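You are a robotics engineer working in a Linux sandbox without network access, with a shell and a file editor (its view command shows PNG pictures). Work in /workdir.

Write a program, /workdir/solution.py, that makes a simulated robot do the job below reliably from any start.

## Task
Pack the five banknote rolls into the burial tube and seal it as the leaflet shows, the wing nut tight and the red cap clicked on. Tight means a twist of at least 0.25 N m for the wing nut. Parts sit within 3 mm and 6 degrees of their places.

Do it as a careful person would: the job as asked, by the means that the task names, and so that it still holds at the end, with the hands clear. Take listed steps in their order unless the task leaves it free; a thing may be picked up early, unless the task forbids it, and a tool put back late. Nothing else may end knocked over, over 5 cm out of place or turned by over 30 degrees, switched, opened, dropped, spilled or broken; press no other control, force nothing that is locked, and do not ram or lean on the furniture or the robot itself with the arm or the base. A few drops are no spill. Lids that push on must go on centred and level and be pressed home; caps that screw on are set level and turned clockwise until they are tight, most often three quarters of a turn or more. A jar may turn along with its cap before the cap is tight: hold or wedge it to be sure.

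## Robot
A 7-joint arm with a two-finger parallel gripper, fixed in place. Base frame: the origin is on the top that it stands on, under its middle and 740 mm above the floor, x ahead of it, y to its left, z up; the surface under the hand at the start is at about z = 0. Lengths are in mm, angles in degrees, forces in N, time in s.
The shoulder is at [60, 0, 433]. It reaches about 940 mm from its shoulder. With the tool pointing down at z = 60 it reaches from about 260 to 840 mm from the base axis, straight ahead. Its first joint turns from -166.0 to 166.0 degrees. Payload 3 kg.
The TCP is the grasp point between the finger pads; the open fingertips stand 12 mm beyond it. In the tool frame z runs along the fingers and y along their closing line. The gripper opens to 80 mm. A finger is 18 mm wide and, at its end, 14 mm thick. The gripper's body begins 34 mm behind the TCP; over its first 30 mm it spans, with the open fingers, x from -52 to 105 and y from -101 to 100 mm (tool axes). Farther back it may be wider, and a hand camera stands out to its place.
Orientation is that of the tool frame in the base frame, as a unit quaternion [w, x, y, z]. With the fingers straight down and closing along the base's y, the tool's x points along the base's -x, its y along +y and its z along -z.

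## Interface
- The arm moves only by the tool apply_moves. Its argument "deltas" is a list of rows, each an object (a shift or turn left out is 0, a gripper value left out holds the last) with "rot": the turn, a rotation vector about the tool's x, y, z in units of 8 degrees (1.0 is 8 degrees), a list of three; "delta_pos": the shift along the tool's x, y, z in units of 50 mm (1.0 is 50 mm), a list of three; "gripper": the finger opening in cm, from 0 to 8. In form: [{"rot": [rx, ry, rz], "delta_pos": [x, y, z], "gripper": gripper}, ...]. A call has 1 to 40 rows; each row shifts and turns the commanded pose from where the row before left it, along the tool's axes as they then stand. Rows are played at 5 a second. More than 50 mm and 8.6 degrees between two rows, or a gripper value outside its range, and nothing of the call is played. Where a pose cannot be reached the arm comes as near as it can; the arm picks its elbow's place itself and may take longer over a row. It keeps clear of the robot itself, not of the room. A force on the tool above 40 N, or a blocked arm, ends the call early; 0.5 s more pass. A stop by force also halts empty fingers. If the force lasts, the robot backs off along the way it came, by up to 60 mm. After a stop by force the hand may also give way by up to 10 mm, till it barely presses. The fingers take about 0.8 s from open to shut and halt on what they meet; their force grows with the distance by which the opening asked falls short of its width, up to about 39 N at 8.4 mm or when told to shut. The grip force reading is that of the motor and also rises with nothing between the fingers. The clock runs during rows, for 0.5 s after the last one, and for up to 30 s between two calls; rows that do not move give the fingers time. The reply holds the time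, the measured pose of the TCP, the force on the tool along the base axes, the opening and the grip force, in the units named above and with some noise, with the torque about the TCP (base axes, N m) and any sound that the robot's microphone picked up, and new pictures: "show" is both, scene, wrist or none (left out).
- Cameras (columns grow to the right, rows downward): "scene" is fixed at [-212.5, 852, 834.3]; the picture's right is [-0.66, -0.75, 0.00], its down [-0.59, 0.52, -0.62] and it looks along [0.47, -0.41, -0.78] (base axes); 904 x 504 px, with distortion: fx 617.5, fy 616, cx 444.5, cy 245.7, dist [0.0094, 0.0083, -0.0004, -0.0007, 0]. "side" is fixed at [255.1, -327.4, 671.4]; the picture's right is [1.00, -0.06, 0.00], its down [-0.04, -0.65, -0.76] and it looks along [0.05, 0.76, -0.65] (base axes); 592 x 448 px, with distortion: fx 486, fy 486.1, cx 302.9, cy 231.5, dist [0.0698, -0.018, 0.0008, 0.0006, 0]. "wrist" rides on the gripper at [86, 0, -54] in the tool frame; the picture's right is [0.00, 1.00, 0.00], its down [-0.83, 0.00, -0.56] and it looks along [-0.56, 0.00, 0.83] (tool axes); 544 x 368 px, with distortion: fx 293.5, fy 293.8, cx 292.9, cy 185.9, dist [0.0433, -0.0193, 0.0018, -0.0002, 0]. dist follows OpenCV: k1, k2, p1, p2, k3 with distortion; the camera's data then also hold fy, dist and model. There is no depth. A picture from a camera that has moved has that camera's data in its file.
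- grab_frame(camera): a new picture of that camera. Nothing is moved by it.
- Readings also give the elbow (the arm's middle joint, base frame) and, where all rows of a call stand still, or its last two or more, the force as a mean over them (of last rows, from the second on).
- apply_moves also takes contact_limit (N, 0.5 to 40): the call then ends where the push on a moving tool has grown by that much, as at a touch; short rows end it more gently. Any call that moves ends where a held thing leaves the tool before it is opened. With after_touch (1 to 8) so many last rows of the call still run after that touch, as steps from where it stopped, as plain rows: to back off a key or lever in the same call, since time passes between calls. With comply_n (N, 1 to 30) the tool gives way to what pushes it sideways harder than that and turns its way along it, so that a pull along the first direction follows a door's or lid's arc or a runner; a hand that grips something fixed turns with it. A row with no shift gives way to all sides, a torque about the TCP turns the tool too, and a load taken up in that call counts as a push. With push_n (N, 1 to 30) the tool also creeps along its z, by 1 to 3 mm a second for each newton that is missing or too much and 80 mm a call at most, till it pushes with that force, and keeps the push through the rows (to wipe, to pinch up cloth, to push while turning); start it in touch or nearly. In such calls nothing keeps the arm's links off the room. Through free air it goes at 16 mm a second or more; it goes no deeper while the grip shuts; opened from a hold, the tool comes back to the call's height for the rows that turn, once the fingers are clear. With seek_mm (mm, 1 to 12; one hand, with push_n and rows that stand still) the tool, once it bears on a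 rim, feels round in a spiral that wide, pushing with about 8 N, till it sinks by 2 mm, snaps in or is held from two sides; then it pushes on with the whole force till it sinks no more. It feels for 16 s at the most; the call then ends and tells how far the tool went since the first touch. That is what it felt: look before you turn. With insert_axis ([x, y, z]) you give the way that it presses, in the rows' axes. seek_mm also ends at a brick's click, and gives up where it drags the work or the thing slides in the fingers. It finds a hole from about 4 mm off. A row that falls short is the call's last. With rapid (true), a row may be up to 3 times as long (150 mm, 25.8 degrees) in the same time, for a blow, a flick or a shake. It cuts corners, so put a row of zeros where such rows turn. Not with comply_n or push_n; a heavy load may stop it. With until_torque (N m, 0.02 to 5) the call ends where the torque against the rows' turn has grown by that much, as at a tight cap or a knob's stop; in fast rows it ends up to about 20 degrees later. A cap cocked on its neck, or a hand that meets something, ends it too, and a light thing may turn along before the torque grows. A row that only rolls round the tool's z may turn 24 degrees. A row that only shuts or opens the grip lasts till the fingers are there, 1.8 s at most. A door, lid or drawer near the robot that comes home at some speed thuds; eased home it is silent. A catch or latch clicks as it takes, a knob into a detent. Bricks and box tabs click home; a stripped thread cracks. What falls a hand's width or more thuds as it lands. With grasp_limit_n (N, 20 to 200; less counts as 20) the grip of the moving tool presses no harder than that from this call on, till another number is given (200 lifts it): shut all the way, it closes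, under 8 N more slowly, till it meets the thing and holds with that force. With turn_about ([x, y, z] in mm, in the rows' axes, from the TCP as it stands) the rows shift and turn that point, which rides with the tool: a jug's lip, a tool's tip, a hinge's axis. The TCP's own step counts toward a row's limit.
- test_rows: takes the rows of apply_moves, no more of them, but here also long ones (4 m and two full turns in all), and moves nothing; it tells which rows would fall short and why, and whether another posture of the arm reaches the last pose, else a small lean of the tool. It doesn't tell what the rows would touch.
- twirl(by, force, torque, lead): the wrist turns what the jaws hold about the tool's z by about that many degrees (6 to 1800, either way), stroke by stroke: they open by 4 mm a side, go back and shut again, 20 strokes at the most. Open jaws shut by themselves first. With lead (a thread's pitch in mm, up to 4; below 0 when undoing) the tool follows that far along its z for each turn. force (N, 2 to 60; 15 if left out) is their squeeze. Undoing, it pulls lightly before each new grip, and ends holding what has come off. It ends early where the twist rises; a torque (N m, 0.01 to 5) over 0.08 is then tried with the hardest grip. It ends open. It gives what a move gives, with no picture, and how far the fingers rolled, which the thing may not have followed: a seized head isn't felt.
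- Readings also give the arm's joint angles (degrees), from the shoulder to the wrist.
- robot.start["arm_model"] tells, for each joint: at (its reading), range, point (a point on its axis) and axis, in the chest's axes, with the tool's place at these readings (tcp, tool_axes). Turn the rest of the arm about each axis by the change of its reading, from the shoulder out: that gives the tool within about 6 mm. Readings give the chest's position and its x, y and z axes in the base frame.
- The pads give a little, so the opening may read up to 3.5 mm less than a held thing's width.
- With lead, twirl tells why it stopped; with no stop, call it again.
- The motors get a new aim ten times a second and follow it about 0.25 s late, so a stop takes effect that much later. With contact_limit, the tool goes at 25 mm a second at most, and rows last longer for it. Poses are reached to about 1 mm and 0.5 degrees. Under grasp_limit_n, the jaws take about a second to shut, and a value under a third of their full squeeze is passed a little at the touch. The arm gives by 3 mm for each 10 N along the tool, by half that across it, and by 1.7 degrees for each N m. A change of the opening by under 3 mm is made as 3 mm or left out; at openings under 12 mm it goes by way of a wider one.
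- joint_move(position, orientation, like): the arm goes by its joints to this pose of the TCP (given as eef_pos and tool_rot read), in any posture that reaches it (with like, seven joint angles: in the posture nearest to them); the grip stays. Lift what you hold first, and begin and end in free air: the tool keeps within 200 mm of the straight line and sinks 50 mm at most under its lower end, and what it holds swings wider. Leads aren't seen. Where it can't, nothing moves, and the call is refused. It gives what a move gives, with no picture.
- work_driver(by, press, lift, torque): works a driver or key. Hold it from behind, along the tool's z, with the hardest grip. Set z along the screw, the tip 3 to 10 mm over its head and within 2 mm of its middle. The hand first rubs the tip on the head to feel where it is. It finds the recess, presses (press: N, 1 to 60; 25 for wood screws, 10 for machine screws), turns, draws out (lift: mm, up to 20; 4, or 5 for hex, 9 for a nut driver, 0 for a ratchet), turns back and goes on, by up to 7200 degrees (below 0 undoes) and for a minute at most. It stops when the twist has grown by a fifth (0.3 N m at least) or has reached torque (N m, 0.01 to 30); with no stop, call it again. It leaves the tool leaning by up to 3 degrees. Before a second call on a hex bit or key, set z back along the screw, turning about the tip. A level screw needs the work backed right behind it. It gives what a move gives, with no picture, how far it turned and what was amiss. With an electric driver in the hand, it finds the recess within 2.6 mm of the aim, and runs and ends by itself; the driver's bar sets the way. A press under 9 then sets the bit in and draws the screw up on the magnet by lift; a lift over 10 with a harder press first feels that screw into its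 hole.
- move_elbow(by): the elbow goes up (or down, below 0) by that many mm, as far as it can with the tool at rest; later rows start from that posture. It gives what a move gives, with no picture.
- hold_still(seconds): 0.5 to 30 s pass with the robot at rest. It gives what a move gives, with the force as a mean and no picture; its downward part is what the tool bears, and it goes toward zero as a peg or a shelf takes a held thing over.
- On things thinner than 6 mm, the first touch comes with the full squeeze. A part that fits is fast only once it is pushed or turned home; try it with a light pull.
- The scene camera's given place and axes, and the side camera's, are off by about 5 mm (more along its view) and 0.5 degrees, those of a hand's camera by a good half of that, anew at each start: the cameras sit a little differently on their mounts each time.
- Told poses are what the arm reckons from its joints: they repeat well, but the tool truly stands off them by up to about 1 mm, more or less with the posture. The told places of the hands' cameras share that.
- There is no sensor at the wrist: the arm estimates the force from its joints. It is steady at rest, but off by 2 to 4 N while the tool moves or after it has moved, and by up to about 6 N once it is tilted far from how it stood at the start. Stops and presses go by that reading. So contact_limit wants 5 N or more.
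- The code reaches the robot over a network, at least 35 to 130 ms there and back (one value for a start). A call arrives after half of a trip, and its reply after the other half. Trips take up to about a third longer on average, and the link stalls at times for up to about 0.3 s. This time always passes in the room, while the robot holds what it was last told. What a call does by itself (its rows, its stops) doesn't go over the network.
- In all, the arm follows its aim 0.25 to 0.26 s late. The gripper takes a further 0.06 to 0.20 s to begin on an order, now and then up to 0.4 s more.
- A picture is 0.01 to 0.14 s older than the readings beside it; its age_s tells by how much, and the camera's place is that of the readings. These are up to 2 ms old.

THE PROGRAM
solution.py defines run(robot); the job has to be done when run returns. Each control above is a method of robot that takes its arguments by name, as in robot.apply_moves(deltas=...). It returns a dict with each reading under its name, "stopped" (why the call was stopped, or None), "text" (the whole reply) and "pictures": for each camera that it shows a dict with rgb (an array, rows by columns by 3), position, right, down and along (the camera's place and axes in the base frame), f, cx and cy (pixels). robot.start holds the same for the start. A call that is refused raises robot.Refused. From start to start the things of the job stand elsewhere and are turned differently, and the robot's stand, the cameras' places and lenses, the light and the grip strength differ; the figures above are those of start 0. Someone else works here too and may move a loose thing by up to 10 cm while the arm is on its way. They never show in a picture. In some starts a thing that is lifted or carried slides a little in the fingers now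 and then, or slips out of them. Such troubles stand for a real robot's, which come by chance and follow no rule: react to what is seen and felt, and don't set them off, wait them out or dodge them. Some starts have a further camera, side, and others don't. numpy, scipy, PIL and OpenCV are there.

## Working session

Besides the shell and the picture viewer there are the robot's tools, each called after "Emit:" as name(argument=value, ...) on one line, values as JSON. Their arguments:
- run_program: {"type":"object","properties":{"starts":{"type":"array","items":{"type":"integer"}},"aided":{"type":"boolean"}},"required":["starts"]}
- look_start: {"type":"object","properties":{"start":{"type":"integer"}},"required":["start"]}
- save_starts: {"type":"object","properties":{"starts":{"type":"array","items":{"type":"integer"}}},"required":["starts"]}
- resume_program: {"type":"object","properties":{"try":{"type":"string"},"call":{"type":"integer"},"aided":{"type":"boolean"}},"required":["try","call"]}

Start 0 reads:
clock: 0.0
eef_pos: [309.9, 431.2, 356.6]
tool_rot: [0.0, 0.001, 1.0, -0.001]
force: [0.0, 0.0, 0.0]
torque: [0.0, 0.0, 0.0]
width: 80.0
grasp_force: 0.1
joint angles: [57.7, -2.9, 2.2, 133.8, 0.1, 49.1, 59.9]
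elbow: [93.1, 58.0, 753.1]
chest position: [-0.2, -0.2, 433.1]
chest axes: [[1.0, 0.0, 0.0], [0.0, 1.0, 0.0], [0.0, 0.0, 1.0]]
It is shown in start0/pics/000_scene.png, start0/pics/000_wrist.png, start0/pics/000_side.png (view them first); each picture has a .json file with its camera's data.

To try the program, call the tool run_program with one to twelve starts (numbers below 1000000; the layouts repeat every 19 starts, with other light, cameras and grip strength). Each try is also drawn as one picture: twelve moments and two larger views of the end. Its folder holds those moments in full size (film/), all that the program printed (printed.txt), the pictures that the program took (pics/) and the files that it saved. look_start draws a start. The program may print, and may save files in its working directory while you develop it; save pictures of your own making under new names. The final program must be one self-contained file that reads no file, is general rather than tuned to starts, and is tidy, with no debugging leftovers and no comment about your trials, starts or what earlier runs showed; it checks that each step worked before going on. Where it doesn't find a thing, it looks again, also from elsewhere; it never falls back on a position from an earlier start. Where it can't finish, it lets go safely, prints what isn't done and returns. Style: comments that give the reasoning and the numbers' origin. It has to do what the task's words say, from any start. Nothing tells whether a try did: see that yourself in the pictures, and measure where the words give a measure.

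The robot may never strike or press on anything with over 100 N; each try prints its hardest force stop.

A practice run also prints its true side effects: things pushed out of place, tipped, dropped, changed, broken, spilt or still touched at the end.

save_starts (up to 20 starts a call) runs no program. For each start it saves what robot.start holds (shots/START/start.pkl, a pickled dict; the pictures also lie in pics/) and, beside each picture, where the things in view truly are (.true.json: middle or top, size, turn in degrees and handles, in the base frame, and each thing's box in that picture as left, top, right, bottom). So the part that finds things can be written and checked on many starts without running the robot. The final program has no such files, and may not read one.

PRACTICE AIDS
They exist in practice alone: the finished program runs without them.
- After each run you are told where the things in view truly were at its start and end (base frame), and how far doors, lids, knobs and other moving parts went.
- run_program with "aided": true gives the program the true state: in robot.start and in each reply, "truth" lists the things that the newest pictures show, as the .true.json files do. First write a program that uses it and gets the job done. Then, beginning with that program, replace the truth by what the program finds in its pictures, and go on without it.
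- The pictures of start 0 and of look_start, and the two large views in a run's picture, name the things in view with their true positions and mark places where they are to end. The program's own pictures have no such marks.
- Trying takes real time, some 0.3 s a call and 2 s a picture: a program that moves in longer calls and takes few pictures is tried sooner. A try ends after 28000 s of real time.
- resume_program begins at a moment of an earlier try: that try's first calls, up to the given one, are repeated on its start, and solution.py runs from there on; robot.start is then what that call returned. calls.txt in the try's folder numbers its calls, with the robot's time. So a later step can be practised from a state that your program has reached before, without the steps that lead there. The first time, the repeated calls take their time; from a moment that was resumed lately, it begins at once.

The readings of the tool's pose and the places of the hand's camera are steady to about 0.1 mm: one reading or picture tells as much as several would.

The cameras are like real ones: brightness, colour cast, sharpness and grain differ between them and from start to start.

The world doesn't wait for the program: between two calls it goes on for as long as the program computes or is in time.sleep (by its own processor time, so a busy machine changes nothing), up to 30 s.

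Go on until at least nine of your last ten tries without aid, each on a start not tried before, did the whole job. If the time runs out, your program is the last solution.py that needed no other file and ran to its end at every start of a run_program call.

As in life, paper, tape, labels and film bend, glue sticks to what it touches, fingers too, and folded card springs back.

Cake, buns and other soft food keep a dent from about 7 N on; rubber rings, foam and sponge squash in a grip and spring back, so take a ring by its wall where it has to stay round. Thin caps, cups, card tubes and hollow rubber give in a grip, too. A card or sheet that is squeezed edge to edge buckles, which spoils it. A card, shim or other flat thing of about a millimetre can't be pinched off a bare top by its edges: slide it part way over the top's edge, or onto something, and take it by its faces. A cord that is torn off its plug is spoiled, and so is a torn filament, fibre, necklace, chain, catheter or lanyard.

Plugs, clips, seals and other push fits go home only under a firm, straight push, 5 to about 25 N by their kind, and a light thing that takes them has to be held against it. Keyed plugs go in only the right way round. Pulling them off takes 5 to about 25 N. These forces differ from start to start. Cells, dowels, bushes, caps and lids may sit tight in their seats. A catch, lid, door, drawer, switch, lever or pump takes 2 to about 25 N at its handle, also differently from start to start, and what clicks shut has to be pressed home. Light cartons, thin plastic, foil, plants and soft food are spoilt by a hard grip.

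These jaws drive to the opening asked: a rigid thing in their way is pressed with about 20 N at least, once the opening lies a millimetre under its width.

```bash
cd /workdir; ls -laR . | head -50; cat start0/pics/*.json
```

```text
.:
total 16
drwxr-xr-x  4 agent agent 4096 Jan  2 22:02 .
drwxr-xr-x 22 root  root  4096 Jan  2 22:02 ..
drwxr-xr-x  2 agent agent 4096 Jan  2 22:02 pics
drwxr-xr-x  3 agent agent 4096 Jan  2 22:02 start0

./pics:
total 8
drwxr-xr-x 2 agent agent 4096 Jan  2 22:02 .
drwxr-xr-x 4 agent agent 4096 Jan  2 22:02 ..

./start0:
total 12
drwxr-xr-x 3 agent agent 4096 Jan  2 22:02 .
drwxr-xr-x 4 agent agent 4096 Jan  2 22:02 ..
drwxr-xr-x 2 agent agent 4096 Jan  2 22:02 pics

./start0/pics:
total 1236
drwxr-xr-x 2 agent agent   4096 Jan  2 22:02 .
drwxr-xr-x 3 agent agent   4096 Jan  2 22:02 ..
-rw-r--r-- 1 agent agent    276 Jan  1  1970 000_scene.json
-rw-r--r-- 1 agent agent 581359 Jan  1  1970 000_scene.png
-rw-r--r-- 1 agent agent    273 Jan  1  1970 000_side.json
-rw-r--r-- 1 agent agent 407241 Jan  1  1970 000_side.png
-rw-r--r-- 1 agent agent    272 Jan  1  1970 000_wrist.json
-rw-r--r-- 1 agent agent 250339 Jan  1  1970 000_wrist.png
{"position": [-212.5, 852.0, 834.3], "right": [-0.6609, -0.7505, 0.0], "down": [-0.5878, 0.5176, -0.6217], "along": [0.4666, -0.4109, -0.7833], "f": 617.5, "cx": 444.5, "cy": 245.7, "fy": 616.0, "dist": [0.0094, 0.0083, -0.0004, -0.0007, 0], "model": "radial", "age_s": 0.068}{"position": [255.1, -327.4, 671.4], "right": [0.9982, -0.0608, 0.0], "down": [-0.0395, -0.6489, -0.7598], "along": [0.0462, 0.7584, -0.6501], "f": 486.0, "cx": 302.9, "cy": 231.5, "fy": 486.1, "dist": [0.0698, -0.018, 0.0008, 0.0006, 0], "model": "radial", "age_s": 0.064}{"position": [224.4, 432.1, 411.0], "right": [0.0007, 1.0, -0.001],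 "down": [0.8269, -0.0001, 0.5622], "along": [0.5622, -0.0012, -0.8269], "f": 293.5, "cx": 292.9, "cy": 185.9, "fy": 293.8, "dist": [0.0433, -0.0193, 0.0018, -0.0002, 0], "model": "radial", "age_s": 0.026}
```

View /workdir/start0/pics/000_scene.png

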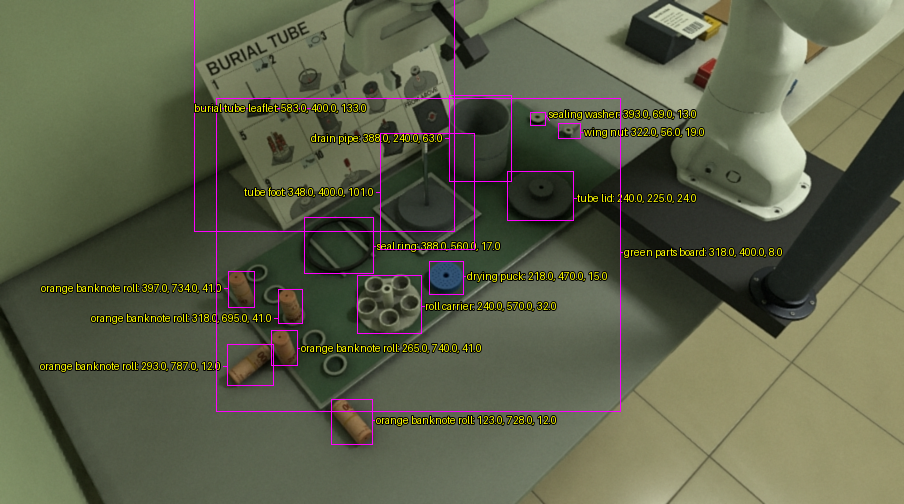

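View /workdir/start0/pics/000_wrist.png

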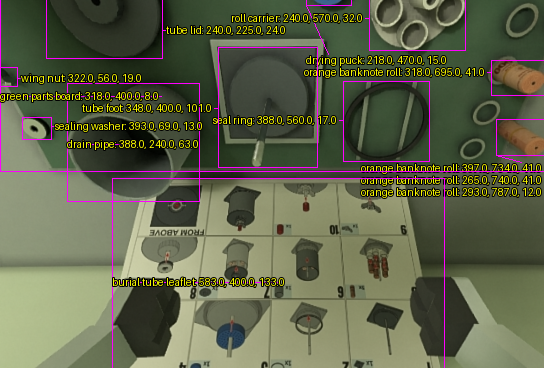

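View /workdir/start0/pics/000_side.png

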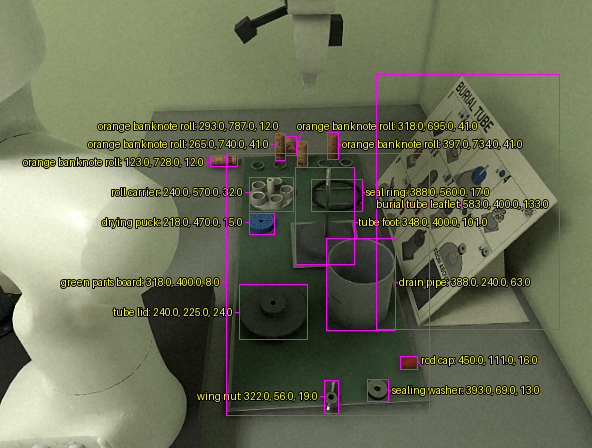

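Emit:
save_starts(starts=[0,1,2,3,4,5,6,7,8,9,10,11,12,13,14,15,16,17,18])

```text
shots/0: start.pkl, pics/000_scene.true.json, pics/000_wrist.true.json, pics/000_side.true.json
shots/1: start.pkl, pics/000_scene.true.json, pics/000_wrist.true.json, pics/000_side.true.json
shots/2: start.pkl, pics/000_scene.true.json, pics/000_wrist.true.json, pics/000_side.true.json
shots/3: start.pkl, pics/000_scene.true.json, pics/000_wrist.true.json, pics/000_side.true.json
shots/4: start.pkl, pics/000_scene.true.json, pics/000_wrist.true.json, pics/000_side.true.json
shots/5: start.pkl, pics/000_scene.true.json, pics/000_wrist.true.json, pics/000_side.true.json
shots/6: start.pkl, pics/000_scene.true.json, pics/000_wrist.true.json, pics/000_side.true.json
shots/7: start.pkl, pics/000_scene.true.json, pics/000_wrist.true.json, pics/000_side.true.json
shots/8: start.pkl, pics/000_scene.true.json, pics/000_wrist.true.json, pics/000_side.true.json
shots/9: start.pkl, pics/000_scene.true.json, pics/000_wrist.true.json, pics/000_side.true.json
shots/10: start.pkl, pics/000_scene.true.json, pics/000_wrist.true.json, pics/000_side.true.json
shots/11: start.pkl, pics/000_scene.true.json, pics/000_wrist.true.json, pics/000_side.true.json
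shots/12: start.pkl, pics/000_scene.true.json, pics/000_wrist.true.json, pics/000_side.true.json
shots/13: start.pkl, pics/000_scene.true.json, pics/000_wrist.true.json, pics/000_side.true.json
shots/14: start.pkl, pics/000_scene.true.json, pics/000_wrist.true.json, pics/000_side.true.json
shots/15: start.pkl, pics/000_scene.true.json, pics/000_wrist.true.json, pics/000_side.true.json
shots/16: start.pkl, pics/000_scene.true.json, pics/000_wrist.true.json, pics/000_side.true.json
shots/17: start.pkl, pics/000_scene.true.json, pics/000_wrist.true.json, pics/000_side.true.json
shots/18: start.pkl, pics/000_scene.true.json, pics/000_wrist.true.json, pics/000_side.true.json
```

```bash
cd /workdir; ls -R shots | head -40; nproc; free -g; python3 -c "import cv2, scipy, numpy, sys; print(cv2.__version__, scipy.__version__, numpy.__version__, sys.version)"; pip list 2>/dev/null | head -60
```

```text
shots:
0
1
10
11
12
13
14
15
16
17
18
2
3
4
5
6
7
8
9

shots/0:
pics
start.pkl

shots/0/pics:
000_scene.json
000_scene.png
000_scene.true.json
000_side.json
000_side.png
000_side.true.json
000_wrist.json
000_wrist.png
000_wrist.true.json

shots/1:
pics
start.pkl

2
               total        used        free      shared  buff/cache   available
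Mem:               3           0           3           0           0           3
Swap:              0           0           0
4.12.0 1.16.1 2.3.5 3.13.15 (main, Aug  5 2026, 12:25:43) [GCC 15.3.0]
```

```bash
cd /workdir; cat shots/0/pics/000_scene.true.json; echo; python3 -c "
import pickle
d=pickle.load(open('shots/0/start.pkl','rb'))
for k,v in d.items():
    if k=='pictures':
        for c,p in v.items(): print(c,{a:(b if a!='rgb' else b.shape) for a,b in p.items()})
    else: print(k,':',v)
"; ls shots/*/pics/*side.png
```

```text
{"time_s": 0.0, "things": [{"name": "seal ring", "centre": [388.0, 560.0, 17.0], "size": [116.0, 116.0, 6.0], "yaw": -90.0, "tilt": 0, "foot_top_z": [14.0, 20.0], "box": [304, 217, 373, 273]}, {"name": "drying puck", "centre": [218.0, 470.0, 15.0], "size": [54.0, 54.0, 14.0], "yaw": -90.0, "tilt": 0, "foot_top_z": [8.0, 22.0], "box": [429, 261, 463, 294]}, {"name": "roll carrier", "centre": [240.0, 570.0, 32.0], "size": [101.0, 101.0, 48.0], "yaw": -90.0, "tilt": 0, "foot_top_z": [8.0, 56.0], "box": [357, 275, 421, 333]}, {"name": "orange banknote roll", "centre": [397.0, 734.0, 41.0], "size": [24.0, 24.0, 65.0], "yaw": 162.0, "tilt": 0, "foot_top_z": [8.0, 73.0], "box": [228, 271, 254, 307]}, {"name": "orange banknote roll", "centre": [265.0, 740.0, 41.0], "size": [24.0, 24.0, 65.0], "yaw": -1.0, "tilt": 0, "foot_top_z": [8.0, 73.0], "box": [271, 330, 297, 365]}, {"name": "orange banknote roll", "centre": [318.0, 695.0, 41.0], "size": [24.0, 24.0, 65.0], "yaw": -90.0, "tilt": 0, "foot_top_z": [8.0, 73.0], "box": [278, 289, 302, 323]}, {"name": "orange banknote roll", "centre": [293.0, 787.0, 12.0], "size": [24.0, 24.0, 65.0], "yaw": -174.0, "tilt": 90, "foot_top_z": [-3.0, 27.0], "box": [227, 344, 273, 385]}, {"name": "orange banknote roll",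 "centre": [123.0, 728.0, 12.0], "size": [24.0, 24.0, 65.0], "yaw": -90.0, "tilt": 90, "foot_top_z": [-2.0, 26.0], "box": [331, 399, 372, 444]}, {"name": "drain pipe", "centre": [388.0, 240.0, 63.0], "size": [110.0, 110.0, 110.0], "yaw": -90.0, "tilt": 0, "foot_top_z": [8.0, 118.0], "box": [449, 95, 511, 181]}, {"name": "tube lid", "centre": [240.0, 225.0, 24.0], "size": [116.0, 116.0, 32.0], "yaw": -90.0, "tilt": 0, "foot_top_z": [8.0, 40.0], "box": [507, 171, 573, 220]}, {"name": "sealing washer", "centre": [393.0, 69.0, 13.0], "size": [30.0, 30.0, 9.0], "yaw": -176.0, "tilt": 0, "foot_top_z": [8.0, 17.0], "box": [530, 112, 545, 125]}, {"name": "wing nut", "centre": [322.0, 56.0, 19.0], "size": [50.0, 19.0, 22.0], "yaw": -107.0, "tilt": 0, "foot_top_z": [8.0, 30.0], "box": [558, 123, 580, 138]}, {"name": "rod cap", "centre": [450.0, 111.0, 16.0], "size": [15.0, 15.0, 23.0], "yaw": -165.0, "tilt": 90, "foot_top_z": [8.0, 23.0]}, {"name": "tube foot", "centre": [348.0, 400.0, 101.0], "size": [120.0, 120.0, 186.0], "yaw": -90.0, "tilt": 0, "foot_top_z": [8.0, 194.0], "box": [380, 133, 474, 249]}, {"name": "green parts board", "centre": [318.0, 400.0, 8.0], "size": [700.0, 300.0, 16.0], "yaw": -90.0, "tilt": 0, "foot_top_z": [0.0, 16.0], "box": [216, 98, 620, 411]}, {"name": "burial tube leaflet", "centre": [583.0, 400.0, 133.0], "size": [420.0, 193.0, 265.0], "yaw": -90.0, "tilt": 0, "foot_top_z": [0.0, 265.0], "box": [194, -16, 454, 231]}]}
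stopped : None
text : clock: 0.0
eef_pos: [309.9, 431.2, 356.6]
tool_rot: [0.0, 0.001, 1.0, -0.001]
force: [0.0, 0.0, 0.0]
torque: [0.0, 0.0, 0.0]
width: 80.0
grasp_force: 0.1
joint angles: [57.7, -2.9, 2.2, 133.8, 0.1, 49.1, 59.9]
elbow: [93.1, 58.0, 753.1]
chest position: [-0.2, -0.2, 433.1]
chest axes: [[1.0, 0.0, 0.0], [0.0, 1.0, 0.0], [0.0, 0.0, 1.0]]
clock : 0.0
eef_pos : [309.9, 431.2, 356.6]
tool_rot : [0.0, 0.001, 1.0, -0.001]
force : [0.0, 0.0, 0.0]
torque : [0.0, 0.0, 0.0]
width : 80.0
grasp_force : 0.1
joint angles : [57.7, -2.9, 2.2, 133.8, 0.1, 49.1, 59.9]
elbow : [93.1, 58.0, 753.1]
chest position : [-0.2, -0.2, 433.1]
chest axes : [[1.0, 0.0, 0.0], [0.0, 1.0, 0.0], [0.0, 0.0, 1.0]]
scene {'position': array([-212.5,  852. ,  834.3]), 'right': array([-0.6609, -0.7505,  0.    ]), 'down': array([-0.5878,  0.5176, -0.6217]), 'along': array([ 0.4666, -0.4109, -0.7833]), 'f': 617.5, 'cx': 444.5, 'cy': 245.7, 'fy': 616.0, 'dist': array([ 0.0094,  0.0083, -0.0004, -0.0007,  0.    ]), 'model': 'radial', 'age_s': 0.068, 'rgb': (504, 904, 3)}
wrist {'position': array([224.4, 432.1, 411. ]), 'right': array([ 7.e-04,  1.e+00, -1.e-03]), 'down': array([ 8.269e-01, -1.000e-04,  5.622e-01]), 'along': array([ 0.5622, -0.0012, -0.8269]), 'f': 293.5, 'cx': 292.9, 'cy': 185.9, 'fy': 293.8, 'dist': array([ 0.0433, -0.0193,  0.0018, -0.0002,  0.    ]), 'model': 'radial', 'age_s': 0.026, 'rgb': (368, 544, 3)}
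side {'position': array([ 255.1, -327.4,  671.4]), 'right': array([ 0.9982, -0.0608,  0.    ]), 'down': array([-0.0395, -0.6489, -0.7598]), 'along': array([ 0.0462,  0.7584, -0.6501]), 'f': 486.0, 'cx': 302.9, 'cy': 231.5, 'fy': 486.1, 'dist': array([ 0.0698, -0.018 ,  0.0008,  0.0006,  0.    ]), 'model': 'radial', 'age_s': 0.064, 'rgb': (448, 592, 3)}
arm_model : {'at': [57.71, -2.88, 2.19, 133.79, 0.13, 49.15, 59.88], 'range': [[-164.0, 164.0], [-99.0, 99.0], [-164.0, 164.0], [6.0, 174.0], [-164.0, 164.0], [-33.0, 179.0], [-209.0, 119.0]], 'point': [[60.0, 0.0, 0.0], [60.0, 0.0, 0.0], [51.5, -13.4, 315.6], [92.8, 57.9, 319.8], [265.8, 355.5, 130.7], [265.8, 355.5, 130.7], [310.0, 431.4, 23.6]], 'axis': [[0.0, 0.0, 1.0], [-0.8454, 0.5341, 0.0], [-0.0268, -0.0425, 0.9987], [-0.8651, 0.5015, -0.0019], [0.3801, 0.6532, -0.6549], [-0.8644, 0.5028, -0.0002], [-0.0003, -0.001, -1.0]], 'slides': [False, False, False, False, False, False, False], 'tcp': [310.0, 431.3, -76.4], 'tool_axes': [[-1.0, 0.0012, 0.0003], [0.0012, 1.0, -0.001], [-0.0003, -0.001, -1.0]]}
shots/0/pics/000_side.png
shots/1/pics/000_side.png
shots/10/pics/000_side.png
shots/11/pics/000_side.png
shots/12/pics/000_side.png
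shots/13/pics/000_side.png
shots/14/pics/000_side.png
shots/15/pics/000_side.png
shots/16/pics/000_side.png
shots/17/pics/000_side.png
shots/18/pics/000_side.png
shots/2/pics/000_side.png
shots/3/pics/000_side.png
shots/4/pics/000_side.png
shots/5/pics/000_side.png
shots/6/pics/000_side.png
shots/7/pics/000_side.png
shots/8/pics/000_side.png
shots/9/pics/000_side.png
```

```bash
cd /workdir; mkdir -p w; python3 -c "
import cv2, numpy as np
for g in range(0,19,4):
    ims=[cv2.imread(f'shots/{i}/pics/000_scene.png') for i in range(g,min(g+4,19))]
    print([i.shape for i in ims])
    ims=[cv2.resize(i,(904,504)) for i in ims]
    while len(ims)<4: ims.append(ims[0]*0)
    cv2.imwrite(f'w/sc{g}.png',np.vstack([np.hstack(ims[:2]),np.hstack(ims[2:])]))
"
```

```text
[(504, 904, 3), (504, 904, 3), (504, 904, 3), (504, 904, 3)]
[(504, 904, 3), (504, 904, 3), (504, 904, 3), (504, 904, 3)]
[(504, 904, 3), (504, 904, 3), (504, 904, 3), (504, 904, 3)]
[(504, 904, 3), (504, 904, 3), (504, 904, 3), (504, 904, 3)]
[(504, 904, 3), (504, 904, 3), (504, 904, 3)]
```

View /workdir/w/sc0.png

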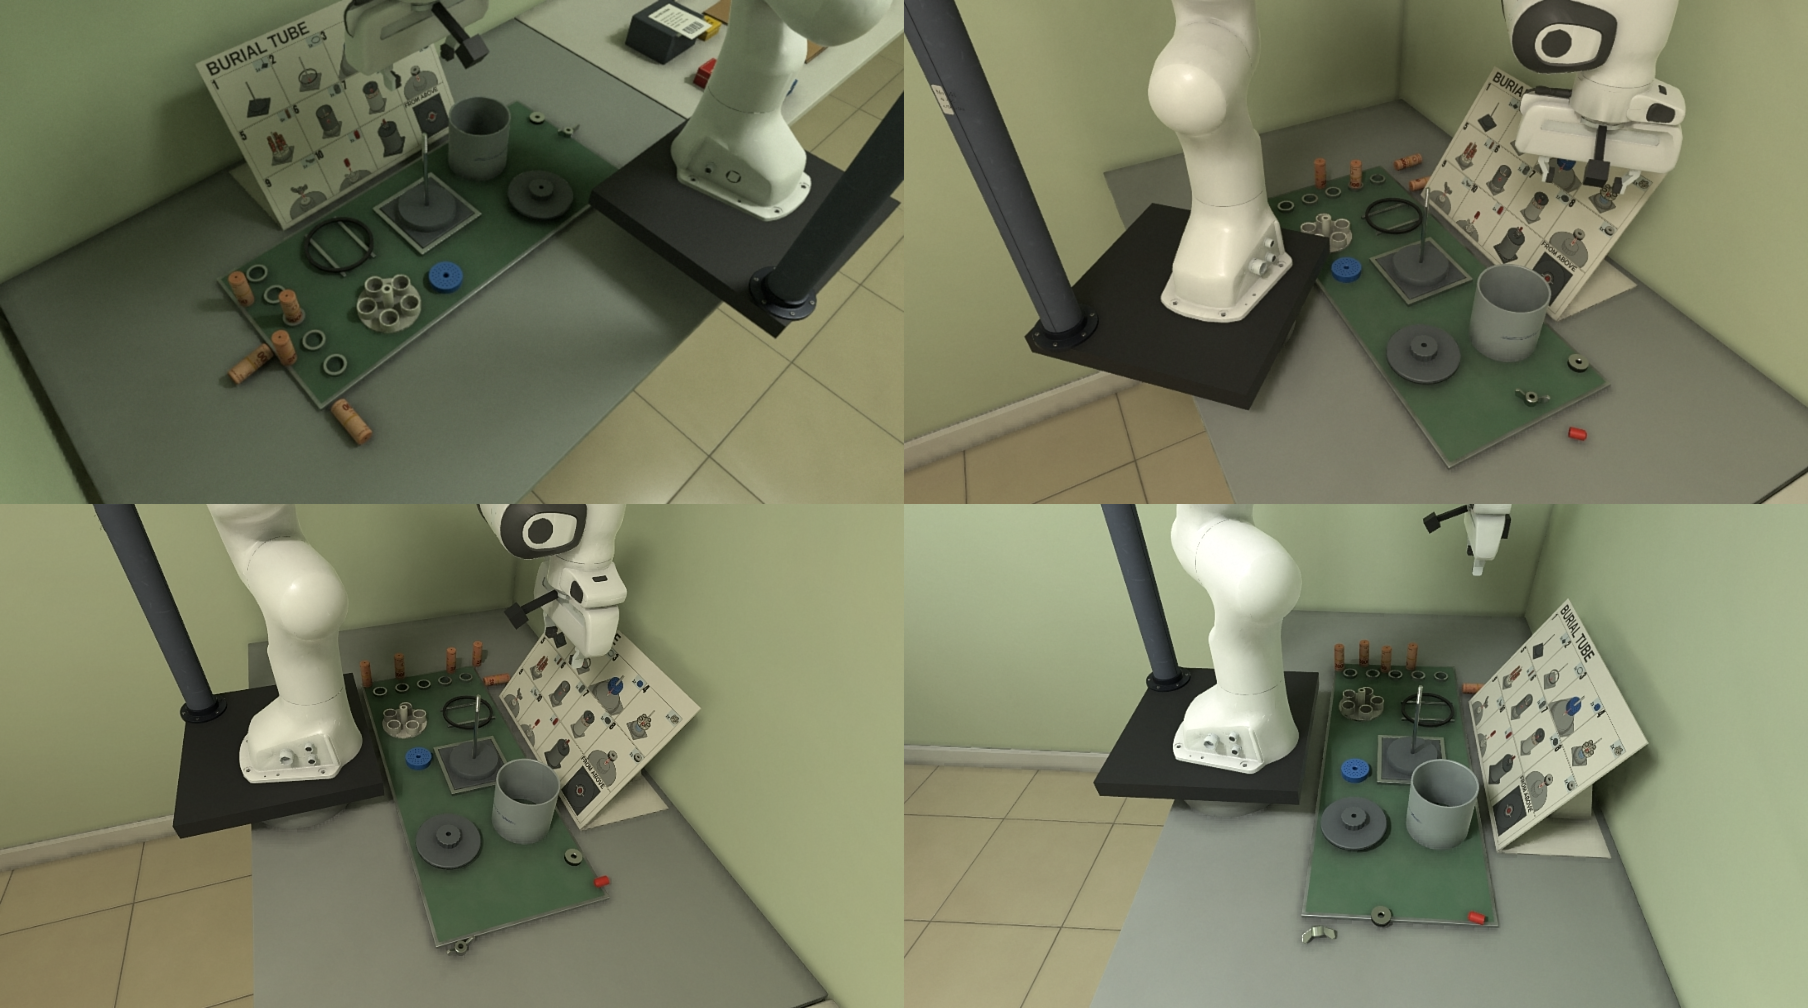

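View /workdir/w/sc4.png

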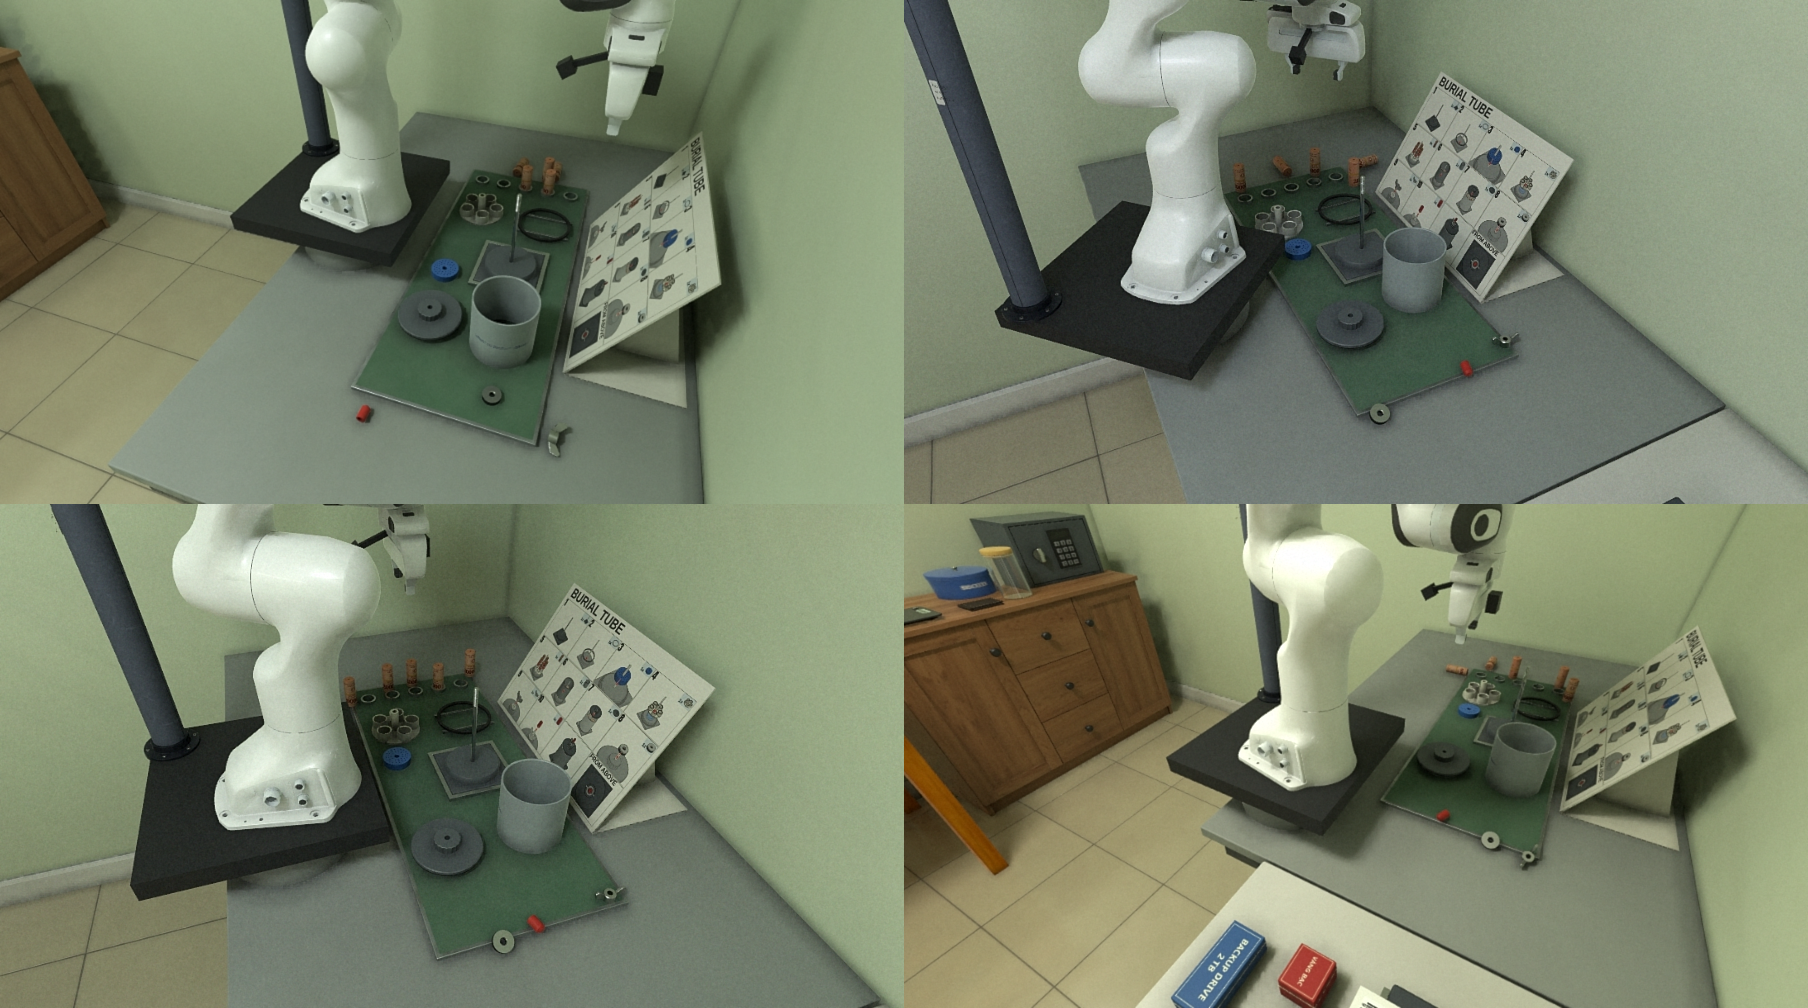

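```bash
cd /workdir; cat > w/tr.py <<'E'
import json,pickle,sys,numpy as np
def truth(s):
    T=[]
    for c in ('scene','side','wrist'):
        try: L=json.load(open(f'/workdir/shots/{s}/pics/000_{c}.true.json'))['things']
        except FileNotFoundError: continue
        for t in L:
            if not any(u['name']==t['name'] and u['centre']==t['centre'] for u in T): T.append(t)
    return T
def start(s): return pickle.load(open(f'/workdir/shots/{s}/start.pkl','rb'))
if __name__=='__main__':
  for s in range(19):
    T=truth(s); d=start(s)
    print('==',s,d['eef_pos'],d['tool_rot'],d['chest position'],[ (c,np.round(p['position']).tolist()) for c,p in d['pictures'].items() if c!='wrist'])
    print('; '.join(f"{t['name'].split()[-1]}{[int(x) for x in t['centre']]} y{int(t['yaw'])}"+(f" t{t['tilt']}" if t['tilt'] else '') for t in sorted(T,key=lambda t:t['name'].split()[-1])))
E
python3 w/tr.py; python3 -c "
import sys; sys.path.insert(0,'w')
from tr import *
S={}
for s in range(19):
  for t in truth(s): S.setdefault(t['name'],set()).add(tuple(t['size']))
for k,v in S.items(): print(k,v)"
```

```text
== 0 [309.9, 431.2, 356.6] [0.0, 0.001, 1.0, -0.001] [-0.2, -0.2, 433.1] [('scene', [-212.0, 852.0, 834.0]), ('side', [255.0, -327.0, 671.0])]
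board[318, 400, 8] y-90; cap[450, 111, 16] y-165 t90; carrier[240, 570, 32] y-90; foot[348, 400, 101] y-90; leaflet[583, 400, 133] y-90; lid[240, 225, 24] y-90; nut[322, 56, 19] y-107; pipe[388, 240, 63] y-90; puck[218, 470, 15] y-90; ring[388, 560, 17] y-90; roll[397, 734, 41] y162; roll[265, 740, 41] y-1; roll[318, 695, 41] y-90; roll[293, 787, 12] y-174 t90; roll[123, 728, 12] y-90 t90; washer[393, 69, 13] y-176
== 1 [150.0, -504.2, 294.5] [0.0, 0.0, 1.0, 0.0] [-0.1, 0.1, 433.1] [('scene', [-608.0, -401.0, 758.0]), ('side', [-1184.0, -544.0, 1226.0])]
board[189, -260, 8] y-135; cap[-58, -566, 8] y1 t90; carrier[255, -85, 32] y-135; foot[211, -281, 101] y-135; leaflet[377, -447, 133] y-135; lid[11, -329, 24] y-135; nut[-23, -498, 19] y91; pipe[96, -444, 63] y-43; puck[168, -153, 15] y51; ring[352, -197, 17] y-135; roll[493, -231, 12] y-140 t90; roll[437, -91, 41] y-135; roll[568, -177, 12] y-133 t90; roll[420, -16, 41] y52; washer[69, -563, 13] y126
== 2 [476.8, -90.6, 306.3] [0.0, -0.001, 1.0, 0.0] [0.0, 0.1, 432.8] [('scene', [79.0, -719.0, 755.0]), ('side', [-74.0, -1279.0, 1230.0])]
board[318, -50, 8] y-90; cap[464, -373, 16] y-102 t90; carrier[240, 120, 32] y-90; foot[348, -50, 101] y-90; leaflet[583, -50, 133] y-90; lid[240, -225, 24] y-90; nut[204, -411, 11] y14; pipe[388, -210, 63] y-90; puck[241, -5, 15] y-16; ring[388, 110, 17] y-90; roll[270, 298, 41] y28; roll[480, 310, 33] y94; roll[500, 216, 12] y90 t90; roll[402, 288, 41] y91; roll[184, 289, 41] y159; washer[443, -315, 13] y73
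== 3 [455.4, 325.8, 312.9] [0.0, -0.001, 1.0, -0.001] [-0.1, -0.1, 433.1] [('scene', [260.0, -696.0, 738.0]), ('side', [-257.0, 492.0, 803.0])]
board[318, 50, 8] y-90; cap[433, -293, 16] y170 t90; carrier[240, 220, 32] y-90; foot[348, 50, 101] y-90; leaflet[583, 50, 133] y-90; lid[240, -125, 24] y-90; nut[197, -329, 8] y13 t126; pipe[388, -110, 63] y-90; puck[236, 10, 15] y-41; ring[388, 210, 17] y-90; roll[509, 302, 12] y90 t90; roll[357, 386, 41] y-147; roll[294, 370, 41] y-90; roll[180, 371, 41] y57; roll[240, 393, 41] y44; washer[290, -297, 13] y-118
== 4 [477.0, 87.9, 329.4] [0.0, -0.001, 1.0, 0.0] [-0.0, 0.0, 432.9] [('scene', [458.0, -738.0, 703.0]), ('side', [-143.0, -678.0, 703.0])]
board[318, 0, 8] y-90; cap[209, -385, 7] y-1 t90; carrier[240, 170, 32] y-90; foot[348, 0, 101] y-90; leaflet[583, 0, 133] y-90; lid[240, -175, 24] y-90; nut[495, -330, 9] y85 t90; pipe[375, -185, 63] y9; puck[226, -51, 15] y175; ring[388, 160, 17] y-90; roll[286, 392, 12] y-8 t90; roll[373, 295, 41] y-90; roll[318, 295, 41] y-90; roll[361, 349, 41] y-147; roll[377, 398, 12] y2 t90; washer[387, -295, 13] y-113
== 5 [481.3, -65.3, 279.7] [0.001, 0.0, 1.0, 0.0] [0.0, -0.2, 433.1] [('scene', [-784.0, -586.0, 835.0]), ('side', [-7.0, -682.0, 898.0])]
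board[225, -225, 8] y-135; cap[13, -504, 16] y-154 t90; carrier[290, -50, 32] y-135; foot[246, -246, 101] y-135; leaflet[412, -412, 133] y-135; lid[46, -293, 24] y-135; nut[98, -551, 19] y125; pipe[175, -368, 63] y38; puck[221, -122, 15] y-139; ring[387, -161, 17] y-135; roll[503, -141, 41] y40; roll[520, 45, 12] y136 t90; roll[602, -133, 12] y-131 t90; roll[393, 90, 41] y-39; roll[516, -41, 41] y-118; washer[-116, -397, 9] y60 t18
== 6 [308.8, 374.7, 268.2] [0.0, 0.0, 1.0, 0.0] [0.2, 0.0, 433.0] [('scene', [51.0, -670.0, 687.0]), ('side', [420.0, -1301.0, 1109.0])]
board[318, 50, 8] y-90; cap[317, -297, 15] y17 t90; carrier[240, 220, 32] y-90; foot[348, 50, 101] y-90; lid[240, -125, 24] y-90; nut[441, -285, 19] y178; pipe[388, -121, 63] y-139; puck[218, 120, 15] y-90; ring[388, 210, 17] y-90; roll[465, 385, 41] y9; roll[373, 345, 41] y-90; roll[320, 382, 41] y22; roll[262, 377, 41] y32; roll[170, 345, 41] y18; washer[262, -305, 11] y112 t27
== 7 [213.1, 362.7, 263.6] [0.0, -0.001, 1.0, 0.0] [0.1, 0.2, 433.1] [('scene', [399.0, -498.0, 570.0]), ('side', [403.0, -692.0, 852.0])]
board[318, 400, 8] y-90; cap[293, 60, 16] y-101 t90; carrier[240, 570, 32] y-90; foot[348, 400, 101] y-90; leaflet[583, 400, 133] y-90; lid[240, 225, 24] y-90; nut[450, 39, 14] y-110 t31; pipe[388, 240, 63] y-90; puck[233, 464, 15] y-40; ring[388, 560, 17] y-90; roll[425, 729, 41] y170; roll[455, 661, 41] y-3; roll[295, 737, 41] y123; roll[132, 699, 12] y-91 t90; roll[215, 801, 12] y0 t90; washer[386, 47, 11] y30 t30
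== 8 [196.0, 455.1, 263.5] [0.0, 0.0, 1.0, 0.0] [0.0, -0.0, 433.1] [('scene', [221.0, -497.0, 571.0]), ('side', [279.0, -396.0, 747.0])]
board[318, 300, 8] y-90; cap[349, -49, 16] y-1 t90; carrier[240, 470, 32] y-90; foot[348, 300, 101] y-90; leaflet[583, 300, 133] y-90; lid[240, 125, 24] y-90; nut[442, 52, 19] y3; pipe[388, 140, 63] y-90; puck[218, 370, 15] y-90; ring[388, 460, 17] y-90; roll[124, 622, 12] y91 t90; roll[508, 555, 12] y-92 t90; roll[370, 649, 41] y121; roll[300, 643, 41] y-22; roll[478, 660, 33] y29; washer[370, 5, 13] y135
== 9 [436.1, 121.9, 272.5] [0.0, 0.001, 1.0, 0.0] [0.1, 0.1, 433.0] [('scene', [470.0, -632.0, 761.0]), ('side', [-70.0, -1146.0, 492.0])]
board[318, 0, 8] y-90; cap[466, -304, 16] y128 t90; carrier[240, 170, 32] y-90; foot[348, 0, 101] y-90; leaflet[583, 0, 133] y-90; lid[240, -175, 24] y-90; nut[366, -327, 19] y89; pipe[395, -186, 63] y11; puck[218, 70, 15] y-90; ring[388, 160, 17] y-90; roll[367, 341, 41] y82; roll[191, 340, 41] y172; roll[448, 342, 41] y-77; roll[312, 400, 12] y177 t90; roll[208, 295, 41] y-90; washer[313, -338, 13] y-41
== 10 [225.8, -403.2, 252.4] [0.0, 0.002, 1.0, 0.001] [0.1, -0.0, 433.1] [('scene', [-447.0, -378.0, 690.0]), ('side', [-1026.0, -629.0, 1096.0])]
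board[296, -154, 8] y-135; cap[60, -373, 16] y163 t90; carrier[361, 21, 32] y-135; foot[317, -175, 101] y-135; leaflet[483, -341, 133] y-135; lid[117, -223, 24] y-135; nut[-24, -297, 19] y8; pipe[232, -317, 63] y-135; puck[247, -79, 15] y-154; ring[458, -91, 17] y-135; roll[681, 22, 12] y134 t90; roll[532, 49, 41] y-78; roll[598, 29, 41] y97; roll[593, 106, 12] y-44 t90; roll[470, 152, 41] y124; washer[134, -458, 13] y-147
== 11 [485.5, 13.5, 280.0] [0.001, -0.001, 1.0, -0.001] [0.1, 0.1, 432.9] [('scene', [12.0, -418.0, 890.0]), ('side', [100.0, -1376.0, 974.0])]
board[318, 0, 8] y-90; cap[186, -336, 16] y24 t90; carrier[240, 170, 32] y-90; foot[348, 0, 101] y-90; leaflet[583, 0, 133] y-90; lid[240, -175, 24] y-90; nut[370, -327, 19] y2; pipe[388, -160, 63] y-90; puck[218, 70, 15] y-90; ring[388, 160, 17] y-90; roll[405, 346, 41] y-45; roll[277, 340, 41] y-144; roll[323, 327, 41] y-176; roll[512, 259, 12] y90 t90; roll[244, 395, 12] y178 t90; washer[207, -297, 13] y-179
== 12 [417.3, 334.2, 292.9] [0.0, 0.0, 1.0, 0.0] [0.0, 0.1, 433.1] [('scene', [399.0, -498.0, 730.0]), ('side', [411.0, -747.0, 650.0])]
cap[480, -265, 7] y0 t90; carrier[240, 170, 32] y-90; foot[348, 0, 101] y-90; leaflet[582, 17, 133] y-89; lid[240, -175, 24] y-90; nut[393, -349, 19] y-113; pipe[388, -160, 63] y-90; puck[218, 70, 15] y-90; ring[388, 160, 17] y-90; roll[208, 296, 41] y88; roll[286, 394, 12] y0 t90; roll[342, 318, 41] y-40; roll[196, 344, 41] y3; roll[440, 342, 41] y-27; washer[413, -295, 13] y-90
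== 13 [484.7, -20.8, 273.7] [0.0, -0.001, 1.0, 0.0] [-0.1, -0.0, 433.1] [('scene', [-382.0, -920.0, 963.0]), ('side', [310.0, -854.0, 795.0])]
board[318, -200, 8] y-90; cap[265, -595, 8] y-52 t90; carrier[240, -30, 32] y-90; foot[348, -200, 101] y-90; leaflet[583, -200, 133] y-90; lid[240, -375, 24] y-90; nut[294, -528, 19] y148; pipe[388, -360, 63] y-90; puck[218, -130, 15] y-90; ring[388, -40, 17] y-90; roll[428, 95, 41] y-90; roll[398, 139, 41] y-93; roll[356, 196, 12] y179 t90; roll[307, 130, 41] y85; roll[525, 63, 12] y-80 t90; washer[375, -539, 13] y-90
== 14 [512.3, 226.8, 315.8] [0.001, 0.0, 1.0, 0.0] [-0.1, 0.1, 432.9] [('scene', [-209.0, 574.0, 831.0]), ('side', [392.0, -496.0, 882.0])]
board[318, 50, 8] y-90; cap[454, -268, 15] y-97 t90; carrier[240, 220, 32] y-90; foot[348, 50, 101] y-90; leaflet[583, 50, 133] y-90; lid[240, -125, 24] y-90; nut[402, -248, 19] y84; pipe[397, -97, 63] y-17; puck[218, 120, 15] y-90; ring[388, 210, 17] y-90; roll[115, 348, 12] y90 t90; roll[467, 295, 41] y12; roll[346, 351, 41] y34; roll[399, 382, 41] y80; roll[285, 434, 12] y-7 t90; washer[267, -299, 13] y-157
== 15 [420.7, 241.9, 336.1] [0.0, 0.0, 1.0, 0.0] [0.1, 0.0, 433.0] [('scene', [-117.0, 822.0, 829.0]), ('side', [516.0, -768.0, 782.0])]
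board[318, 300, 8] y-90; cap[405, -34, 16] y-50 t90; carrier[240, 470, 32] y-90; foot[348, 300, 101] y-90; leaflet[582, 290, 133] y-90; lid[240, 125, 24] y-90; nut[283, -26, 19] y21; pipe[395, 114, 63] y93; puck[218, 370, 15] y-90; ring[388, 460, 17] y-90; roll[524, 559, 12] y-85 t90; roll[339, 618, 41] y91; roll[437, 640, 41] y-133; roll[209, 641, 41] y-139; roll[278, 644, 41] y106; washer[447, -2, 13] y-109
== 16 [475.8, -96.6, 344.7] [0.001, 0.0, 1.0, 0.0] [0.2, 0.1, 433.0] [('scene', [60.0, -801.0, 637.0]), ('side', [-85.0, -1438.0, 1006.0])]
board[318, -50, 8] y-90; cap[435, -395, 16] y26 t90; carrier[240, 120, 32] y-90; foot[348, -50, 101] y-90; leaflet[583, -50, 133] y-90; lid[240, -225, 24] y-90; nut[223, -356, 19] y15; pipe[366, -183, 63] y-90; puck[218, 20, 15] y-90; ring[388, 110, 17] y-90; roll[461, 275, 41] y17; roll[465, 229, 41] y133; roll[331, 333, 12] y179 t90; roll[283, 338, 12] y178 t90; roll[206, 341, 12] y177 t90; washer[197, -411, 9] y156 t19
== 17 [324.6, 238.0, 360.0] [0.001, 0.0, 1.0, 0.001] [0.1, -0.1, 433.0] [('scene', [361.0, -636.0, 756.0]), ('side', [-726.0, -1709.0, 904.0])]
board[318, 50, 8] y-90; cap[349, -289, 16] y123 t90; carrier[240, 220, 32] y-90; foot[348, 50, 101] y-90; leaflet[583, 50, 133] y-90; lid[240, -125, 24] y-90; nut[191, -290, 19] y140; pipe[394, -140, 63] y-69; puck[238, 55, 15] y-80; ring[388, 210, 17] y-90; roll[414, 458, 33] y-127; roll[512, 308, 12] y-88 t90; roll[242, 387, 41] y23; roll[263, 345, 41] y-90; roll[135, 436, 12] y43 t90; washer[426, -304, 11] y13 t29
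== 18 [502.8, 187.2, 258.3] [0.0, 0.0, 1.0, 0.0] [0.1, -0.1, 433.0] [('scene', [566.0, -876.0, 1017.0]), ('side', [-89.0, -659.0, 694.0])]
board[318, 0, 8] y-90; cap[198, -334, 15] y66 t90; carrier[240, 170, 32] y-90; foot[348, 0, 101] y-90; leaflet[580, -46, 133] y-90; lid[240, -175, 24] y-90; nut[362, -331, 19] y76; pipe[388, -160, 63] y-90; puck[234, -36, 15] y87; ring[388, 160, 17] y-90; roll[341, 314, 41] y0; roll[215, 402, 12] y-167 t90; roll[397, 340, 41] y169; roll[263, 295, 41] y-90; roll[308, 397, 12] y-176 t90; washer[420, -338, 13] y-51
seal ring {(116.0, 116.0, 6.0)}
drying puck {(54.0, 54.0, 14.0)}
roll carrier {(101.0, 101.0, 48.0)}
orange banknote roll {(24.0, 24.0, 65.0)}
drain pipe {(110.0, 110.0, 110.0)}
tube lid {(116.0, 116.0, 32.0)}
sealing washer {(30.0, 30.0, 9.0)}
wing nut {(50.0, 19.0, 22.0)}
rod cap {(15.0, 15.0, 23.0)}
tube foot {(120.0, 120.0, 186.0)}
green parts board {(700.0, 300.0, 16.0)}
burial tube leaflet {(420.0, 193.0, 265.0)}
```

```bash
cd /workdir; cat > w/base.py <<'E'
import numpy as np, cv2, pickle
from scipy.spatial.transform import Rotation as Rot
def quat_R(q): return Rot.from_quat([q[1],q[2],q[3],q[0]]).as_matrix()
def R_quat(R):
    q=Rot.from_matrix(R).as_quat(); return [float(q[3]),float(q[0]),float(q[1]),float(q[2])]
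def rv(v): return Rot.from_rotvec(np.radians(v)).as_matrix()
DOWN=np.diag([-1.,1,-1])
def down(yaw=0,pitch=0): return rv([0,0,yaw])@rv([0,-pitch,0])@DOWN
CAM=np.array([86.,0,-54])
class Arm:
    def __init__(s,robot):
        s.r=robot; s.last=robot.start; s.sync(); s.g=s.last['width']/10; s.n=0
    def sync(s):
        s.p=np.array(s.last['eef_pos'],float); s.R=quat_R(s.last['tool_rot'])
    def rows(s,way,step=45.,turn=8.):
        p,R=s.p.copy(),s.R.copy(); out=[]
        for P,Q in way:
            P=np.array(P,float); Q=R if Q is None else Q
            w=Rot.from_matrix(R.T@Q).as_rotvec(degrees=True)
            n=max(1,int(np.ceil(max(np.linalg.norm(P-p)/step,np.linalg.norm(w)/turn))))
            d=(P-p)/n
            for i in range(n):
                out.append(dict(rot=(w/n/8).tolist(),delta_pos=(R.T@d/50).tolist()))
                R=R@rv(w/n)
            p=P
        return out,p,R
    def go(s,*way,g=None,step=45.,turn=8.,show=None,**k):
        rows,p,R=s.rows(way,step,turn)
        if g is not None: rows[0]['gripper']=g/10
        for i in range(0,len(rows),40):
            kk=dict(k)
            if show and i+40>=len(rows): kk['show']=show
            s.last=s.r.apply_moves(deltas=rows[i:i+40],**kk)
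            if s.last['stopped']:
                print('STOP',s.last['text']); s.sync(); return s.last
        s.p,s.R=p,R
        e=np.array(s.last['eef_pos'])-p
        print('go',np.round(p,1),'err',np.round(e,1),np.round(Rot.from_matrix(quat_R(s.last['tool_rot'])@R.T).as_rotvec(degrees=True),2),'F',s.last['force'],'w',s.last['width'],s.last['grasp_force'],'t',s.last['clock'],'q',s.last['joint angles'])
        return s.last
    def grip(s,w,**k):
        s.last=s.r.apply_moves(deltas=[dict(gripper=w/10)],**k); print('grip',w,s.last['width'],s.last['grasp_force'],s.last['force'],s.last['stopped']); return s.last
def cam_pose(target,R,dist):
    al=R@np.array([-.56,0,.83]); al/=np.linalg.norm(al)
    return np.array(target)-al*dist-R@CAM
E
cat > w/e1.py <<'E'
def run(robot):
    a=Arm(robot)
    R=down(0,20)
    print(R)
    up=np.array([193,0,265.])/328
    c=np.array([583,0,133.])
    a.go(([430,0,330],down()))
    r=a.go((cam_pose(c,R,300),R),show='wrist'); print(r['text']); print(r.keys())
    for v in (85,-10,-105):
        for u in (150,50,-50,-150):
            t=c+up*v+[0,u,0]
            p=cam_pose(t,R,150)
            if v<-50:
                R=down(0,0); p=cam_pose(t,R,190)
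                if abs(u)<160: R=down(0,-10); p=cam_pose(t+[0,0,0],R,200)
            if p[2]<215 and v<-50: p[2]=215
            a.go((p,R),show='wrist')
    a.go(([430,0,330],down()))
E
cat w/base.py w/e1.py > solution.py
python3 - <<'E'
exec(open('/workdir/w/base.py').read())
up=np.array([193,0,265.])/328
c=np.array([583,0,133.])
for v in (85,-10,-105):
  for pit,d in ((20,150),(0,190),(-10,200)):
    R=down(0,pit);p=cam_pose(c+up*v,R,d); print(v,pit,p,p+R@CAM, R@np.array([-.56,0,.83]))
E
```

```text
85 20 [610.93381944   0.         268.49602942] [511.65116631   0.         289.82569862] [ 0.81010459  0.         -0.58841359]
85 0 [612.74799505   0.         305.17702433] [526.74799505   0.         359.17702433] [ 0.56  0.   -0.83]
85 -10 [626.96048876   0.         316.25887093] [551.64402359   0.         384.37223288] [ 0.40736435  0.         -0.91463341]
-10 20 [555.0344292    0.         191.74298064] [455.75177607   0.         213.07264984] [ 0.81010459  0.         -0.58841359]
-10 0 [556.8486048    0.         228.42397555] [470.8486048    0.         282.42397555] [ 0.56  0.   -0.83]
-10 -10 [571.06109851   0.         239.50582215] [495.74463335   0.         307.6191841 ] [ 0.40736435  0.         -0.91463341]
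-105 20 [499.13503895   0.         114.98993186] [399.85238582   0.         136.31960106] [ 0.81010459  0.         -0.58841359]
-105 0 [500.94921456   0.         151.67092677] [414.94921456   0.         205.67092677] [ 0.56  0.   -0.83]
-105 -10 [515.16170827   0.         162.75277337] [439.8452431    0.         230.86613532] [ 0.40736435  0.         -0.91463341]
```

```bash
cd /workdir; cat > w/e1.py <<'E'
def run(robot):
    a=Arm(robot)
    R=down(0,20)
    up=np.array([193,0,265.])/328
    c=np.array([583,0,133.])
    a.go(([430,0,330],down()))
    r=a.go((cam_pose(c,R,300),R),show='wrist'); print(r['text']); print(r.keys())
    for v,us in ((85,(150,50,-50,-150)),(-10,(-150,-50,50,150)),(-105,(150,50,-50,-150))):
        for u in us:
            t=c+up*v+[0,u,0]
            p=cam_pose(t,R,150)
            if v<-50:
                R=down(0,5); p=cam_pose(t,R,175)
            a.go((p,R),show='wrist')
    a.go(([430,-150,330],down()))
E
cat w/base.py w/e1.py > solution.py
```

```text
(no output)
```

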